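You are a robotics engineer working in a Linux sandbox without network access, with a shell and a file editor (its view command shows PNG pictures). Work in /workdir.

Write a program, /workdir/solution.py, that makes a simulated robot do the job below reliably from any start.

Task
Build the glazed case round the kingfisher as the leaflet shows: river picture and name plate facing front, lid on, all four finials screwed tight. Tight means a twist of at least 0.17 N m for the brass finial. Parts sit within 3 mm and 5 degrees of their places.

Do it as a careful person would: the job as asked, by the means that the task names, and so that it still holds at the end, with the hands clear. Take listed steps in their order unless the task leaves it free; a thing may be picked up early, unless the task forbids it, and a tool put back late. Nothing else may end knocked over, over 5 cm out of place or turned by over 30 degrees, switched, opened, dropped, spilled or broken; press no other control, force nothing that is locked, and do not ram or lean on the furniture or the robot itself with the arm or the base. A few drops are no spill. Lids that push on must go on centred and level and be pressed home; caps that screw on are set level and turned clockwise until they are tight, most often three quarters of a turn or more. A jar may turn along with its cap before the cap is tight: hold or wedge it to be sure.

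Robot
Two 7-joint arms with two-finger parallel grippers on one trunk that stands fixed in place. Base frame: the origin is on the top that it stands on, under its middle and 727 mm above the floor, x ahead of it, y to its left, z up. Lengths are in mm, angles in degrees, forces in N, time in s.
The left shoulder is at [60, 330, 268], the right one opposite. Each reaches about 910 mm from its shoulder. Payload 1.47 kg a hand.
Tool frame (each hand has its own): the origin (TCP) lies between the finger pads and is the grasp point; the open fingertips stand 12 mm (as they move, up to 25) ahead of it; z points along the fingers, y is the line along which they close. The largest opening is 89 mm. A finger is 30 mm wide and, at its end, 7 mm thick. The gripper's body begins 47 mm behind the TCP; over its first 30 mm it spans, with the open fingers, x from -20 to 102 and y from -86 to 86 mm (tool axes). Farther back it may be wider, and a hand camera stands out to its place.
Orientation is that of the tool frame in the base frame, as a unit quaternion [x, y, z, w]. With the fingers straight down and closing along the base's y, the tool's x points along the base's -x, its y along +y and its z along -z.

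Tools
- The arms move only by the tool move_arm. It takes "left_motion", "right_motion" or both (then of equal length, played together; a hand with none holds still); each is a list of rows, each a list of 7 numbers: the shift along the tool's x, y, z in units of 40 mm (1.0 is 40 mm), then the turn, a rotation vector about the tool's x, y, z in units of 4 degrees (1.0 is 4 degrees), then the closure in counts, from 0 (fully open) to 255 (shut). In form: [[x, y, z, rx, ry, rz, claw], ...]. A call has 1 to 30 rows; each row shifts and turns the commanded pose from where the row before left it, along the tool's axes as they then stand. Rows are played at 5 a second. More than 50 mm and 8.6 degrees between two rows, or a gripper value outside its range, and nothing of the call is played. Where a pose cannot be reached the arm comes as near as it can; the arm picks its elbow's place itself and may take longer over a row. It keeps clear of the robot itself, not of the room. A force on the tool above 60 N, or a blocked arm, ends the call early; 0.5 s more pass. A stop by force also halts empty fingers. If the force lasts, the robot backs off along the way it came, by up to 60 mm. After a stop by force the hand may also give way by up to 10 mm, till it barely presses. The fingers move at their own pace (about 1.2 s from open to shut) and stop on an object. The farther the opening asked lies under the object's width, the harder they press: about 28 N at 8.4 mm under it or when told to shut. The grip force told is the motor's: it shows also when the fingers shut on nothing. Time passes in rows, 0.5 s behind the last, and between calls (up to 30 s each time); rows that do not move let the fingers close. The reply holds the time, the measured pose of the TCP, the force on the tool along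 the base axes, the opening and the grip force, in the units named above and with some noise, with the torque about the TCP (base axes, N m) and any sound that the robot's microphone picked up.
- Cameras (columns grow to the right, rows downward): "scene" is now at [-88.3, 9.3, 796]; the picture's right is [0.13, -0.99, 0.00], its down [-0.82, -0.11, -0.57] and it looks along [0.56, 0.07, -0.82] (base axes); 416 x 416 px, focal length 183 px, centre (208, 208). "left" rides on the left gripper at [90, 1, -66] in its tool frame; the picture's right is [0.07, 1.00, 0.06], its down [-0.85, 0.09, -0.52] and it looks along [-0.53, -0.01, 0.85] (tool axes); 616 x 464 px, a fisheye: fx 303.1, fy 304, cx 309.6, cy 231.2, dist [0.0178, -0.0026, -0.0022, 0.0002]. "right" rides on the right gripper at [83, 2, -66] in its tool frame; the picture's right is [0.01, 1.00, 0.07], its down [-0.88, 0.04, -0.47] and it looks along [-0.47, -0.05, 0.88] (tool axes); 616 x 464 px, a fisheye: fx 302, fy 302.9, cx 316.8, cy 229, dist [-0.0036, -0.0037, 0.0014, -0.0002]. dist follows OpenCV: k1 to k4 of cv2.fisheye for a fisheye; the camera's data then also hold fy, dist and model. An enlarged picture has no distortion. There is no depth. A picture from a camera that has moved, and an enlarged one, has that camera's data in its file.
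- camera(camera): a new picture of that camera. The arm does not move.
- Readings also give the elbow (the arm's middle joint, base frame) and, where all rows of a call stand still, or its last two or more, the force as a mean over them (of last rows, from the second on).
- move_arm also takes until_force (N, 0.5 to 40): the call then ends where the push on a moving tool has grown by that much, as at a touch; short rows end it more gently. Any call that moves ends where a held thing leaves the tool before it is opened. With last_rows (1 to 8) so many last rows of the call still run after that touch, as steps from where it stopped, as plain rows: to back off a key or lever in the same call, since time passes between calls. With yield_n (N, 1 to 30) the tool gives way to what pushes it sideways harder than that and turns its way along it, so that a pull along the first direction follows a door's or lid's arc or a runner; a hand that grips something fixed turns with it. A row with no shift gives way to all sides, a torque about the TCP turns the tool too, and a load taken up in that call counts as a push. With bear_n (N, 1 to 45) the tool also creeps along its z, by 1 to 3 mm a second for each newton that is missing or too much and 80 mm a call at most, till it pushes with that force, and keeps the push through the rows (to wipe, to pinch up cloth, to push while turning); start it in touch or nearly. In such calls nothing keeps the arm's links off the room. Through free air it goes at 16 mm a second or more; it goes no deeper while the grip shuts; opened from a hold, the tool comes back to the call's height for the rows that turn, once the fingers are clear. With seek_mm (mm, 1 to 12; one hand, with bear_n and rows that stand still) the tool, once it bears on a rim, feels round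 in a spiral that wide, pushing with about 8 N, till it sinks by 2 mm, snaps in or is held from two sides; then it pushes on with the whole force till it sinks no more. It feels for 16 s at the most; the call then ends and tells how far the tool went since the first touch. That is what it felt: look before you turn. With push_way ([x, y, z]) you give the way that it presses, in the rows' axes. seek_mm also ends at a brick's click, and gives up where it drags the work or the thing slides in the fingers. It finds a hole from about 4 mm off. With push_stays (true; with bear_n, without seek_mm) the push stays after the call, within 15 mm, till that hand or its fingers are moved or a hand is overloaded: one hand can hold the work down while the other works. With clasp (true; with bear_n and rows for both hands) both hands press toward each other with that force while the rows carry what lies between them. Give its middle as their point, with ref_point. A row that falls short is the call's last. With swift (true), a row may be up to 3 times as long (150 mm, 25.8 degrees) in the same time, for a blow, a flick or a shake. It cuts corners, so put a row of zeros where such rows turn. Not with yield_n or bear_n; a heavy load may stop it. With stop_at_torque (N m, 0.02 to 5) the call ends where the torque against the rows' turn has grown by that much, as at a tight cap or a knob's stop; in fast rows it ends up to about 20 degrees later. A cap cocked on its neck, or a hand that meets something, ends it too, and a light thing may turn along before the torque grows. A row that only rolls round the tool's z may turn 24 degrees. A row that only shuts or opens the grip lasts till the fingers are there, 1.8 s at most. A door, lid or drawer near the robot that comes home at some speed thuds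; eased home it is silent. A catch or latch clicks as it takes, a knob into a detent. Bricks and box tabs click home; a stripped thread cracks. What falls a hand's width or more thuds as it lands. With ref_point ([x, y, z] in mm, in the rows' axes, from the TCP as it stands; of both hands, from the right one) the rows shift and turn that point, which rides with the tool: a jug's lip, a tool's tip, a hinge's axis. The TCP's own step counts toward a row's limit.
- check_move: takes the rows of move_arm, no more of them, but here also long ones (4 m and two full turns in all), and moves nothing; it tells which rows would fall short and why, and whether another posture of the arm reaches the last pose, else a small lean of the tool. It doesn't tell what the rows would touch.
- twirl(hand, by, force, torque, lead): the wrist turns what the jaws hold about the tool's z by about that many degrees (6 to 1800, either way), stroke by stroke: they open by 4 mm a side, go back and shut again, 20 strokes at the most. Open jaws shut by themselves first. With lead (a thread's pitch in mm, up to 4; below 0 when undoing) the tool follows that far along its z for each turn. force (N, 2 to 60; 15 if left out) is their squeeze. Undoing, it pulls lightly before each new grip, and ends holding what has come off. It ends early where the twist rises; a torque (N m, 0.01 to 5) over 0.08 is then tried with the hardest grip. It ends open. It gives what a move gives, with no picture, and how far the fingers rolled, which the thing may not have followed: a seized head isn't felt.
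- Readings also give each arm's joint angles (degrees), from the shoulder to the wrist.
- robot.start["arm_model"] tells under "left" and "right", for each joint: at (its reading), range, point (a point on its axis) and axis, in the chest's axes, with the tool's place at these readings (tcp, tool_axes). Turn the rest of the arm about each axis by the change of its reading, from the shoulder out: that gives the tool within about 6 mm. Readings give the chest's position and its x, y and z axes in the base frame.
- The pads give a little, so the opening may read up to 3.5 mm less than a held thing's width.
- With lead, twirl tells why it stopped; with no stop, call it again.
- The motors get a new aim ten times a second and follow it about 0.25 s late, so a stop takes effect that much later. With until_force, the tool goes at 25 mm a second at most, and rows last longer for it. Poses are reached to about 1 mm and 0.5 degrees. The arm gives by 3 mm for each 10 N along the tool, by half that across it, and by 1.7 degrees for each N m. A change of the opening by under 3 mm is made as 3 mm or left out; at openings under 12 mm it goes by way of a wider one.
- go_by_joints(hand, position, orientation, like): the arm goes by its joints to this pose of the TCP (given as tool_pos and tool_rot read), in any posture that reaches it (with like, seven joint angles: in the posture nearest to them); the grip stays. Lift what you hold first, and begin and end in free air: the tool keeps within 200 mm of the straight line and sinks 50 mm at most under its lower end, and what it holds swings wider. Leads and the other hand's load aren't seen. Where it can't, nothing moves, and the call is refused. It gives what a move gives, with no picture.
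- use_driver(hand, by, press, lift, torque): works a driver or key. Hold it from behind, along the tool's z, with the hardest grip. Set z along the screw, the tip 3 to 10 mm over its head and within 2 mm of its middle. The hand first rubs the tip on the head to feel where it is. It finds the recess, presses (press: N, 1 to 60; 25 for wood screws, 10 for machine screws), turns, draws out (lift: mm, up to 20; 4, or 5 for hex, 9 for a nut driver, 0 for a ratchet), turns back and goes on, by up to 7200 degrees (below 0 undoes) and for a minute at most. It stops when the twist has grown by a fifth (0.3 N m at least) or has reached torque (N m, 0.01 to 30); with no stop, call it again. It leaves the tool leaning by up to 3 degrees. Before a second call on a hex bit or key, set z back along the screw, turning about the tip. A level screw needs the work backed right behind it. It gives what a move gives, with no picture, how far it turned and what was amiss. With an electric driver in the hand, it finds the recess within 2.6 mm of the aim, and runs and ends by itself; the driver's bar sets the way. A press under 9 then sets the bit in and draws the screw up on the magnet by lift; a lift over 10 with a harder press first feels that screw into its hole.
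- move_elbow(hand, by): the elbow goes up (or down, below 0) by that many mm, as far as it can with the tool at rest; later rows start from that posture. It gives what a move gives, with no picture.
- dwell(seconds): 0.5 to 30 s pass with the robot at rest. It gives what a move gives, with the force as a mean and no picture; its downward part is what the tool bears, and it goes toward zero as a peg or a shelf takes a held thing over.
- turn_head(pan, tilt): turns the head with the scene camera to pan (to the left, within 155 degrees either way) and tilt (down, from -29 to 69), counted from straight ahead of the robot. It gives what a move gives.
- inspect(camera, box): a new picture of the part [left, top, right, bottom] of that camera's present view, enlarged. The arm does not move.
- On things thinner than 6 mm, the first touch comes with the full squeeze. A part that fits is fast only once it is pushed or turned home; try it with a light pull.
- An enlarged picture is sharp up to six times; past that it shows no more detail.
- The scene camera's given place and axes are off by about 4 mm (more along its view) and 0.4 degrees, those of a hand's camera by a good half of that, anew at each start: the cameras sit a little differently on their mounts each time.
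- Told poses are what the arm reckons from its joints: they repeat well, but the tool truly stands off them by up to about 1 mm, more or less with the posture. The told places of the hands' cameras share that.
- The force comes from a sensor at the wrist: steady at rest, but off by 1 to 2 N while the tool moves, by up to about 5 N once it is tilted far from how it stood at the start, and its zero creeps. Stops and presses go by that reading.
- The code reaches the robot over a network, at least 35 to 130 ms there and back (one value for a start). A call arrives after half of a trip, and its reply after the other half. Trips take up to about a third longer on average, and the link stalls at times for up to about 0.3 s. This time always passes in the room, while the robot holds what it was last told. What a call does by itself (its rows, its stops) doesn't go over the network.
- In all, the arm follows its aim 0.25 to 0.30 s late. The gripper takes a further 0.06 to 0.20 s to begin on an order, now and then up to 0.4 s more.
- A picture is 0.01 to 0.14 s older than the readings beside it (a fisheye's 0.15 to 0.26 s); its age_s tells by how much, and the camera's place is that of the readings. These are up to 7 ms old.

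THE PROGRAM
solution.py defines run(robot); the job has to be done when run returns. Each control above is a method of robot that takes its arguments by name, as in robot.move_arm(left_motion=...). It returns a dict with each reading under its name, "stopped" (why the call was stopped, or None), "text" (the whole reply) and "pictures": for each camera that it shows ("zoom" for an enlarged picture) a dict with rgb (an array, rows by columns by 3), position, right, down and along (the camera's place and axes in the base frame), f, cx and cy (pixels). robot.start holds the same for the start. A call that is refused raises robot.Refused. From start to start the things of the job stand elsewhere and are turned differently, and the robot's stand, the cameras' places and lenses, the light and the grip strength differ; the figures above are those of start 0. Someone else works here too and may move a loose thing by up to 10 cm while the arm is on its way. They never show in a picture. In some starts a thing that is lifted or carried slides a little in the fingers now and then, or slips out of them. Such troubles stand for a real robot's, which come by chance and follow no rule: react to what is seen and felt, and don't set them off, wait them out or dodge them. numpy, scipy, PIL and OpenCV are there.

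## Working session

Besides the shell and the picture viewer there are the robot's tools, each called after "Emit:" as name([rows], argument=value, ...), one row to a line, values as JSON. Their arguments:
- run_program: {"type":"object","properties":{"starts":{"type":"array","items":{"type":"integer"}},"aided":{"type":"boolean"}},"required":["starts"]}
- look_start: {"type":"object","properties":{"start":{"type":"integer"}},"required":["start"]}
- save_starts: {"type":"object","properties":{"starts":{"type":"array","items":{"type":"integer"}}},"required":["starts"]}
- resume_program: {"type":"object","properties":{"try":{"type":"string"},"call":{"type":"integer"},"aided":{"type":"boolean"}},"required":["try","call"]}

Start 0 reads:
time: 0.0
left_tool_pos: [458.8, 657.8, 256.7]
left_tool_rot: [0.0, 1.0, 0.0, 0.0]
left_ft_force: [0.0, 0.0, 0.0]
left_moment: [0.0, 0.0, 0.0]
left_width: 88.8
left_finger_force: 0.1
left_joint angles: [-29.8, 8.0, -10.3, 102.6, 1.5, 69.5, 139.5]
left_elbow: [135.1, 384.0, 551.0]
right_tool_pos: [549.3, -329.7, 257.2]
right_tool_rot: [0.0, 1.0, 0.001, 0.001]
right_ft_force: [0.0, 0.0, 0.0]
right_moment: [0.0, 0.0, 0.0]
right_width: 88.8
right_finger_force: 0.0
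right_joint angles: [104.7, -41.6, -83.1, 106.1, -41.7, 82.4, -149.5]
right_elbow: [159.0, -500.0, 490.9]
chest position: [0.1, -0.0, 267.8]
chest axes: [[1.0, 0.0, 0.0], [0.0, 1.0, 0.0], [0.0, 0.0, 1.0]]
head pan, tilt: [7.4, 55.5]
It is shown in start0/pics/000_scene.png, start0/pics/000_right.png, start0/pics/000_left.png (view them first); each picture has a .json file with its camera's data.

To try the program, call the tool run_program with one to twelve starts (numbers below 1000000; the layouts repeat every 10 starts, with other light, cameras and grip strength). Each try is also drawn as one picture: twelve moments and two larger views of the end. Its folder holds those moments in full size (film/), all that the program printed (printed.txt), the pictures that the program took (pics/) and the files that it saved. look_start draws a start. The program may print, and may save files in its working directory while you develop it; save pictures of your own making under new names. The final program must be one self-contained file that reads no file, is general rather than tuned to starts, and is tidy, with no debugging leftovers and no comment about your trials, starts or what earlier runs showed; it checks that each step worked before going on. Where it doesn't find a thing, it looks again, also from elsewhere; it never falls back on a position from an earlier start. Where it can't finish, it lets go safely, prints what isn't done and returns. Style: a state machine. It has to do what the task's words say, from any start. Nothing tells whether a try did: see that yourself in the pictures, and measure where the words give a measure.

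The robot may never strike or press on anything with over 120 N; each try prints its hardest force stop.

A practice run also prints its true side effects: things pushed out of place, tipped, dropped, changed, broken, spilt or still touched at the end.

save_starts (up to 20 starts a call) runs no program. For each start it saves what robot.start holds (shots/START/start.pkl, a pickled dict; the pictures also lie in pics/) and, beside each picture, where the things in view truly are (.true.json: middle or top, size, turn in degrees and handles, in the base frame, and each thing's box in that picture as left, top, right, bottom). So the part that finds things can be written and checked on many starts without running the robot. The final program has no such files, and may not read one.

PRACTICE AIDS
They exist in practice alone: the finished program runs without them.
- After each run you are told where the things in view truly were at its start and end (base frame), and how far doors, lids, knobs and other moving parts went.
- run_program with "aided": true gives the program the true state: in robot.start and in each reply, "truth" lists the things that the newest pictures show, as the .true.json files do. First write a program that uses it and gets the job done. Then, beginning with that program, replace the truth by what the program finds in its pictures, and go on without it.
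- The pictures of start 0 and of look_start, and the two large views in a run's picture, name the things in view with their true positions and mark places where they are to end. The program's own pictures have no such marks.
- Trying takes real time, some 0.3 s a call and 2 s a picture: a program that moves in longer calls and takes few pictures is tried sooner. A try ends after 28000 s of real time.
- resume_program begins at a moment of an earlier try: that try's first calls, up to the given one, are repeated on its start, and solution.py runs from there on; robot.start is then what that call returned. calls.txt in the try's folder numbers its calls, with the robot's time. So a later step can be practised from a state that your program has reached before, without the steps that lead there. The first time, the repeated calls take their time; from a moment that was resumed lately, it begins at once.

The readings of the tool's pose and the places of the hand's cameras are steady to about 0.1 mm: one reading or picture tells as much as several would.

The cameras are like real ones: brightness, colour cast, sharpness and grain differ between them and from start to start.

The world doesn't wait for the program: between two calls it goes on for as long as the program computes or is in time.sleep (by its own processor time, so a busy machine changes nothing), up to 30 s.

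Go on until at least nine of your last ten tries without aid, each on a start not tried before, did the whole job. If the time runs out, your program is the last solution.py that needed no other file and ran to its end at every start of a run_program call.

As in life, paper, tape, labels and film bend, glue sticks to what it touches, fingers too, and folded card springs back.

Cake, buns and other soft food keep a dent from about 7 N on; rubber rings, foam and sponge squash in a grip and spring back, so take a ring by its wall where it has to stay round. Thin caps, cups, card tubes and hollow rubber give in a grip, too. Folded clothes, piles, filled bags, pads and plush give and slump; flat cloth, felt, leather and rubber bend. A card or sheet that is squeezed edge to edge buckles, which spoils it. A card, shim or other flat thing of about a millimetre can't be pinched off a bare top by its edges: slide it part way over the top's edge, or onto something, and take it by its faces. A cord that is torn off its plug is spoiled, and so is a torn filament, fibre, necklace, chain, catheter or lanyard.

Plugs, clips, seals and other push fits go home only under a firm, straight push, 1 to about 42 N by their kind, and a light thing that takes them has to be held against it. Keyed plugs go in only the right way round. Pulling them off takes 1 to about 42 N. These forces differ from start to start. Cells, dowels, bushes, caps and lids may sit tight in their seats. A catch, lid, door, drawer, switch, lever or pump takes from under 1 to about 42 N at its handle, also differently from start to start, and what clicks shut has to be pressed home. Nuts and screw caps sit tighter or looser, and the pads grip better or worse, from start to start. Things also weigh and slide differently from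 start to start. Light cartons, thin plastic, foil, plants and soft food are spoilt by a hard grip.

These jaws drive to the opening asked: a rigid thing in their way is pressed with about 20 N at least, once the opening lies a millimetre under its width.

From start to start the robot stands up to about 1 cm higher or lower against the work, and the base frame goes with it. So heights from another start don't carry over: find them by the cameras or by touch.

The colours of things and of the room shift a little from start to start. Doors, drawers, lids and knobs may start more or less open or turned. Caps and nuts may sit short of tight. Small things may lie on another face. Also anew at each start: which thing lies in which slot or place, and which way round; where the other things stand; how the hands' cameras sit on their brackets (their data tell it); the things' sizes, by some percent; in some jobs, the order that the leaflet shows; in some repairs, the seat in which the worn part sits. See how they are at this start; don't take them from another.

```bash
cd /workdir; ls -laR . | head -50; cat start0/pics/*.json; nproc; free -g; python3 -V
```

```text
.:
total 16
drwxr-xr-x  4 agent agent 4096 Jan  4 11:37 .
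drwxr-xr-x 22 root  root  4096 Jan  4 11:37 ..
drwxr-xr-x  2 agent agent 4096 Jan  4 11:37 pics
drwxr-xr-x  3 agent agent 4096 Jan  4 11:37 start0

./pics:
total 8
drwxr-xr-x 2 agent agent 4096 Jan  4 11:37 .
drwxr-xr-x 4 agent agent 4096 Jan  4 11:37 ..

./start0:
total 12
drwxr-xr-x 3 agent agent 4096 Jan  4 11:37 .
drwxr-xr-x 4 agent agent 4096 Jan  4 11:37 ..
drwxr-xr-x 2 agent agent 4096 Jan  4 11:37 pics

./start0/pics:
total 1112
drwxr-xr-x 2 agent agent   4096 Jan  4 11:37 .
drwxr-xr-x 3 agent agent   4096 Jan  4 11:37 ..
-rw-r--r-- 1 agent agent    274 Jan  1  1970 000_left.json
-rw-r--r-- 1 agent agent 415227 Jan  1  1970 000_left.png
-rw-r--r-- 1 agent agent    275 Jan  1  1970 000_right.json
-rw-r--r-- 1 agent agent 379537 Jan  1  1970 000_right.png
-rw-r--r-- 1 agent agent    192 Jan  1  1970 000_scene.json
-rw-r--r-- 1 agent agent 317937 Jan  1  1970 000_scene.png
{"position": [368.8, 657.9, 321.5], "right": [-0.0679, 0.9959, -0.0598], "down": [0.8487, 0.0891, 0.5213], "along": [0.5245, -0.0153, -0.8512], "f": 303.1, "cx": 309.6, "cy": 231.2, "fy": 304.0, "dist": [0.0178, -0.0026, -0.0022, 0.0002], "model": "fisheye", "age_s": 0.193}{"position": [466.4, -327.9, 323.6], "right": [-0.0118, 0.9978, -0.0655], "down": [0.8798, 0.0415, 0.4737], "along": [0.4753, -0.052, -0.8782], "f": 302.0, "cx": 316.8, "cy": 229.0, "fy": 302.9, "dist": [-0.0036, -0.0037, 0.0014, -0.0002], "model": "fisheye", "age_s": 0.161}{"position": [-88.3, 9.3, 796.0], "right": [0.1285, -0.9917, 0.0], "down": [-0.817, -0.1058, -0.5669], "along": [0.5622, 0.0728, -0.8238], "f": 182.8, "cx": 208.0, "cy": 208.0, "age_s": 0.033}2
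               total        used        free      shared  buff/cache   available
Mem:               3           0           3           0           0           3
Swap:              0           0           0
Python 3.13.15
```

View /workdir/start0/pics/000_scene.png

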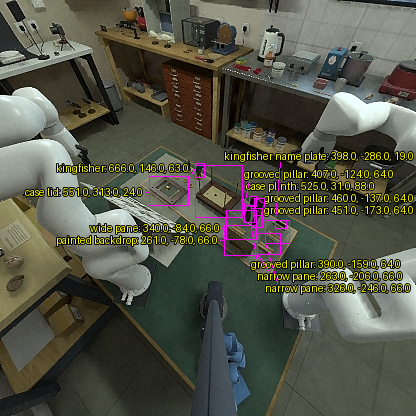

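View /workdir/start0/pics/000_right.png

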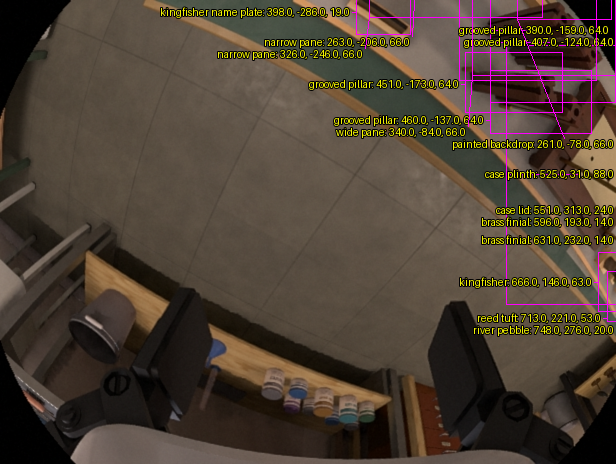

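View /workdir/start0/pics/000_left.png

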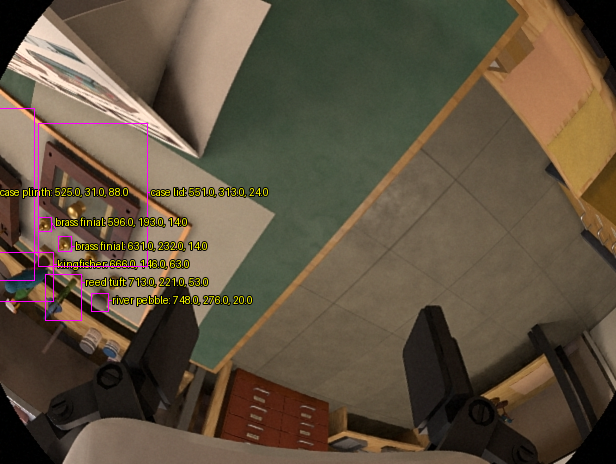

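Emit:
save_starts(starts=[0,1,2,3,4,5,6,7,8,9,10,11,12,13,14,15,16,17,18,19])

```text
shots/0: start.pkl, pics/000_scene.true.json, pics/000_right.true.json, pics/000_left.true.json
shots/1: start.pkl, pics/000_scene.true.json, pics/000_right.true.json, pics/000_left.true.json
shots/2: start.pkl, pics/000_scene.true.json, pics/000_right.true.json, pics/000_left.true.json
shots/3: start.pkl, pics/000_scene.true.json, pics/000_right.true.json, pics/000_left.true.json
start 4: the simulator could not run this start; take another
shots/5: start.pkl, pics/000_scene.true.json, pics/000_right.true.json, pics/000_left.true.json
shots/6: start.pkl, pics/000_scene.true.json, pics/000_right.true.json, pics/000_left.true.json
shots/7: start.pkl, pics/000_scene.true.json, pics/000_right.true.json, pics/000_left.true.json
shots/8: start.pkl, pics/000_scene.true.json, pics/000_right.true.json, pics/000_left.true.json
shots/9: start.pkl, pics/000_scene.true.json, pics/000_right.true.json, pics/000_left.true.json
shots/10: start.pkl, pics/000_scene.true.json, pics/000_right.true.json, pics/000_left.true.json
shots/11: start.pkl, pics/000_scene.true.json, pics/000_right.true.json, pics/000_left.true.json
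shots/12: start.pkl, pics/000_scene.true.json, pics/000_right.true.json, pics/000_left.true.json
shots/13: start.pkl, pics/000_scene.true.json, pics/000_right.true.json, pics/000_left.true.json
start 14: the simulator could not run this start; take another
shots/15: start.pkl, pics/000_scene.true.json, pics/000_right.true.json, pics/000_left.true.json
shots/16: start.pkl, pics/000_scene.true.json, pics/000_right.true.json, pics/000_left.true.json
shots/17: start.pkl, pics/000_scene.true.json, pics/000_right.true.json, pics/000_left.true.json
shots/18: start.pkl, pics/000_scene.true.json, pics/000_right.true.json, pics/000_left.true.json
shots/19: start.pkl, pics/000_scene.true.json, pics/000_right.true.json, pics/000_left.true.json
```

Emit:
look_start(start=1)

```text
time: 0.0
left_tool_pos: [368.4, 133.7, 317.8]
left_tool_rot: [0.0, 1.0, 0.0, 0.0]
left_ft_force: [0.0, 0.0, 0.0]
left_moment: [0.0, 0.0, 0.0]
left_width: 88.7
left_finger_force: 0.0
left_joint angles: [52.8, -23.2, -16.6, 123.9, -6.5, 78.5, -141.2]
left_elbow: [29.9, 393.9, 556.9]
right_tool_pos: [665.4, -330.5, 216.5]
right_tool_rot: [0.0, 1.0, 0.0, 0.001]
right_ft_force: [0.0, 0.0, 0.0]
right_moment: [0.0, 0.0, 0.0]
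right_width: 88.7
right_finger_force: 0.0
right_joint angles: [-40.1, 40.6, 58.8, 80.7, -34.8, 77.8, -160.3]
right_elbow: [251.0, -431.8, 473.0]
chest position: [-0.0, 0.1, 268.0]
chest axes: [[1.0, 0.0, 0.0], [0.0, 1.0, 0.0], [0.0, 0.0, 1.0]]
head pan, tilt: [0.2, 59.2]
pictures: runs/002_start1/pics/000_scene.png, runs/002_start1/pics/000_right.png, runs/002_start1/pics/000_left.png
```

```bash
cd /workdir; ls -R shots/0; python3 -c "
import json,pickle
d=json.load(open('shots/0/pics/000_scene.true.json'))
print(type(d))
for t in (d if isinstance(d,list) else d.items()): print(t)
s=pickle.load(open('shots/0/start.pkl','rb'))
for k,v in s.items():
    if k!='pictures': print(k,':',v)
for k,v in s['pictures'].items(): print(k,{a:(b if a!='rgb' else b.shape) for a,b in v.items()})
"
```

```text
shots/0:
pics
start.pkl

shots/0/pics:
000_left.json
000_left.png
000_left.true.json
000_right.json
000_right.png
000_right.true.json
000_scene.json
000_scene.png
000_scene.true.json
<class 'dict'>
('time_s', 0.0)
('things', [{'name': 'case plinth', 'centre': [525.0, 31.0, 88.0], 'size': [201.0, 149.0, 173.0], 'yaw': 58.0, 'tilt': 0, 'foot_top_z': [1.0, 175.0], 'box': [195, 165, 242, 217]}, {'name': 'grooved pillar', 'centre': [460.0, -137.0, 64.0], 'size': [21.0, 21.0, 126.0], 'yaw': -18.0, 'tilt': 0, 'foot_top_z': [1.0, 127.0], 'box': [249, 196, 256, 206]}, {'name': 'grooved pillar', 'centre': [451.0, -173.0, 64.0], 'size': [21.0, 21.0, 126.0], 'yaw': 106.0, 'tilt': 0, 'foot_top_z': [1.0, 127.0], 'box': [254, 198, 264, 215]}, {'name': 'grooved pillar', 'centre': [407.0, -124.0, 64.0], 'size': [21.0, 21.0, 126.0], 'yaw': 135.0, 'tilt': 0, 'foot_top_z': [1.0, 127.0], 'box': [244, 205, 254, 222]}, {'name': 'grooved pillar', 'centre': [390.0, -159.0, 64.0], 'size': [21.0, 21.0, 126.0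], 'yaw': -119.0, 'tilt': 0, 'foot_top_z': [1.0, 127.0], 'box': [251, 208, 262, 227]}, {'name': 'painted backdrop', 'centre': [261.0, -78.0, 66.0], 'size': [144.0, 3.0, 120.0], 'yaw': 58.0, 'tilt': 3, 'foot_top_z': [6.0, 126.0], 'box': [224, 225, 255, 255]}, {'name': 'narrow pane', 'centre': [263.0, -206.0, 66.0], 'size': [83.0, 3.0, 120.0], 'yaw': 58.0, 'tilt': 3, 'foot_top_z': [6.0, 126.0], 'box': [257, 233, 280, 254]}, {'name': 'narrow pane', 'centre': [326.0, -246.0, 66.0], 'size': [83.0, 3.0, 120.0], 'yaw': 58.0, 'tilt': 3, 'foot_top_z': [6.0, 126.0], 'box': [265, 220, 289, 243]}, {'name': 'wide pane', 'centre': [340.0, -84.0, 66.0], 'size': [144.0, 3.0, 120.0], 'yaw': 58.0, 'tilt': 3, 'foot_top_z': [6.0, 126.0], 'box': [226, 210, 256, 239]}, {'name': 'kingfisher', 'centre': [666.0, 146.0, 63.0], 'size': [74.0, 31.0, 116.0], 'yaw': 58.0, 'tilt': 0, 'foot_top_z': [5.0, 121.0], 'box': [195, 163, 204, 177]}, {'name': 'reed tuft', 'centre': [713.0, 221.0, 53.0], 'size': [17.0, 17.0, 93.0], 'yaw': 19.0, 'tilt': 0, 'foot_top_z': [6.0, 99.0]}, {'name': 'river pebble', 'centre': [748.0, 276.0, 20.0], 'size': [34.0, 34.0, 28.0], 'yaw': -65.0, 'tilt': 0, 'foot_top_z': [6.0, 34.0]}, {'name': 'kingfisher name plate', 'centre': [398.0, -286.0, 19.0], 'size': [52.0, 5.0, 27.0], 'yaw': -122.0, 'tilt': 0, 'foot_top_z': [6.0, 33.0], 'box': [275, 220, 286, 228]}, {'name': 'case lid', 'centre': [551.0, 313.0, 24.0], 'size': [186.0, 125.0, 30.0], 'yaw': 58.0, 'tilt': 0, 'foot_top_z': [9.0, 39.0], 'box': [149, 176, 188, 205]}, {'name': 'brass finial', 'centre': [596.0, 193.0, 14.0], 'size': [24.0, 23.0, 26.0], 'yaw': 88.0, 'tilt': 0, 'foot_top_z': [1.0, 27.0]}, {'name': 'brass finial', 'centre': [631.0, 232.0, 14.0], 'size': [24.0, 23.0, 26.0], 'yaw': -64.0, 'tilt': 0, 'foot_top_z': [1.0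, 27.0]}])
stopped : None
text : time: 0.0
left_tool_pos: [458.8, 657.8, 256.7]
left_tool_rot: [0.0, 1.0, 0.0, 0.0]
left_ft_force: [0.0, 0.0, 0.0]
left_moment: [0.0, 0.0, 0.0]
left_width: 88.8
left_finger_force: 0.1
left_joint angles: [-29.8, 8.0, -10.3, 102.6, 1.5, 69.5, 139.5]
left_elbow: [135.1, 384.0, 551.0]
right_tool_pos: [549.3, -329.7, 257.2]
right_tool_rot: [0.0, 1.0, 0.001, 0.001]
right_ft_force: [0.0, 0.0, 0.0]
right_moment: [0.0, 0.0, 0.0]
right_width: 88.8
right_finger_force: 0.0
right_joint angles: [104.7, -41.6, -83.1, 106.1, -41.7, 82.4, -149.5]
right_elbow: [159.0, -500.0, 490.9]
chest position: [0.1, -0.0, 267.8]
chest axes: [[1.0, 0.0, 0.0], [0.0, 1.0, 0.0], [0.0, 0.0, 1.0]]
head pan, tilt: [7.4, 55.5]
time : 0.0
left_tool_pos : [458.8, 657.8, 256.7]
left_tool_rot : [0.0, 1.0, 0.0, 0.0]
left_ft_force : [0.0, 0.0, 0.0]
left_moment : [0.0, 0.0, 0.0]
left_width : 88.8
left_finger_force : 0.1
left_joint angles : [-29.8, 8.0, -10.3, 102.6, 1.5, 69.5, 139.5]
left_elbow : [135.1, 384.0, 551.0]
right_tool_pos : [549.3, -329.7, 257.2]
right_tool_rot : [0.0, 1.0, 0.001, 0.001]
right_ft_force : [0.0, 0.0, 0.0]
right_moment : [0.0, 0.0, 0.0]
right_width : 88.8
right_finger_force : 0.0
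right_joint angles : [104.7, -41.6, -83.1, 106.1, -41.7, 82.4, -149.5]
right_elbow : [159.0, -500.0, 490.9]
chest position : [0.1, -0.0, 267.8]
chest axes : [[1.0, 0.0, 0.0], [0.0, 1.0, 0.0], [0.0, 0.0, 1.0]]
head pan, tilt : [7.4, 55.5]
arm_model : {'left': {'at': [-29.78, 8.03, -10.31, 102.63, 1.51, 69.5, 139.48], 'range': [[-175.0, 175.0], [-116.0, 118.0], [-175.0, 175.0], [-3.0, 181.0], [-175.0, 175.0], [-95.0, 178.0], [-175.0, 175.0]], 'point': [[60.0, 330.0, 0.0], [60.0, 330.0, 0.0], [95.5, 350.3, 290.2], [135.3, 383.9, 282.9], [401.1, 608.4, 235.4], [401.1, 608.4, 235.4], [458.8, 657.8, 138.4]], 'axis': [[0.0, 0.0, -1.0], [-0.4966, 0.868, 0.0], [-0.1212, -0.0694, -0.9902], [-0.6424, 0.766, 0.025], [-0.7119, -0.6085, 0.3506], [-0.6497, 0.7602, 0.0002], [0.0004, 0.0, 1.0]], 'slides': [False, False, False, False, False, False, False], 'tcp': [458.7, 657.7, -11.4], 'tool_axes': [[-1.0, 0.0001, 0.0004], [0.0001, 1.0, 0.0], [-0.0004, 0.0, -1.0]]}, 'right': {'at': [104.7, -41.62, -83.11, 106.12, -41.68, 82.39, -149.49], 'range': [[-175.0, 175.0], [-116.0, 118.0], [-175.0, 175.0], [-3.0, 181.0], [-175.0, 175.0], [-95.0, 178.0], [-175.0, 175.0]], 'point': [[60.0, -330.0, 0.0], [60.0, -330.0, 0.0], [109.4, -518.2, 219.1], [158.6, -500.5, 223.2], [483.8, -368.5, 235.7], [483.8, -368.5, 235.7], [549.4, -329.8, 138.8]], 'axis': [[0.0, 0.0, 1.0], [-0.9673, -0.2538, 0.0], [0.1686, -0.6425, 0.7475], [-0.3043, 0.6874, 0.6594], [0.8539, 0.5037, -0.131], [-0.5081, 0.8613, 0.0003], [0.001, 0.0009, -1.0]], 'slides': [False, False, False, False, False, False, False], 'tcp': [549.5, -329.7, -11.0], 'tool_axes': [[-1.0, -0.0004, -0.001], [-0.0004, 1.0, 0.0009], [0.001, 0.0009, -1.0]]}}
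scene {'position': array([-88.3,   9.3, 796. ]), 'right': array([ 0.1285, -0.9917,  0.    ]), 'down': array([-0.817 , -0.1058, -0.5669]), 'along': array([ 0.5622,  0.0728, -0.8238]), 'f': 182.8, 'cx': 208.0, 'cy': 208.0, 'age_s': 0.033, 'rgb': (416, 416, 3)}
right {'position': array([ 466.4, -327.9,  323.6]), 'right': array([-0.0118,  0.9978, -0.0655]), 'down': array([0.8798, 0.0415, 0.4737]), 'along': array([ 0.4753, -0.052 , -0.8782]), 'f': 302.0, 'cx': 316.8, 'cy': 229.0, 'fy': 302.9, 'dist': array([-0.0036, -0.0037,  0.0014, -0.0002]), 'model': 'fisheye', 'age_s': 0.161, 'rgb': (464, 616, 3)}
left {'position': array([368.8, 657.9, 321.5]), 'right': array([-0.0679,  0.9959, -0.0598]), 'down': array([0.8487, 0.0891, 0.5213]), 'along': array([ 0.5245, -0.0153, -0.8512]), 'f': 303.1, 'cx': 309.6, 'cy': 231.2, 'fy': 304.0, 'dist': array([ 0.0178, -0.0026, -0.0022,  0.0002]), 'model': 'fisheye', 'age_s': 0.193, 'rgb': (464, 616, 3)}
```

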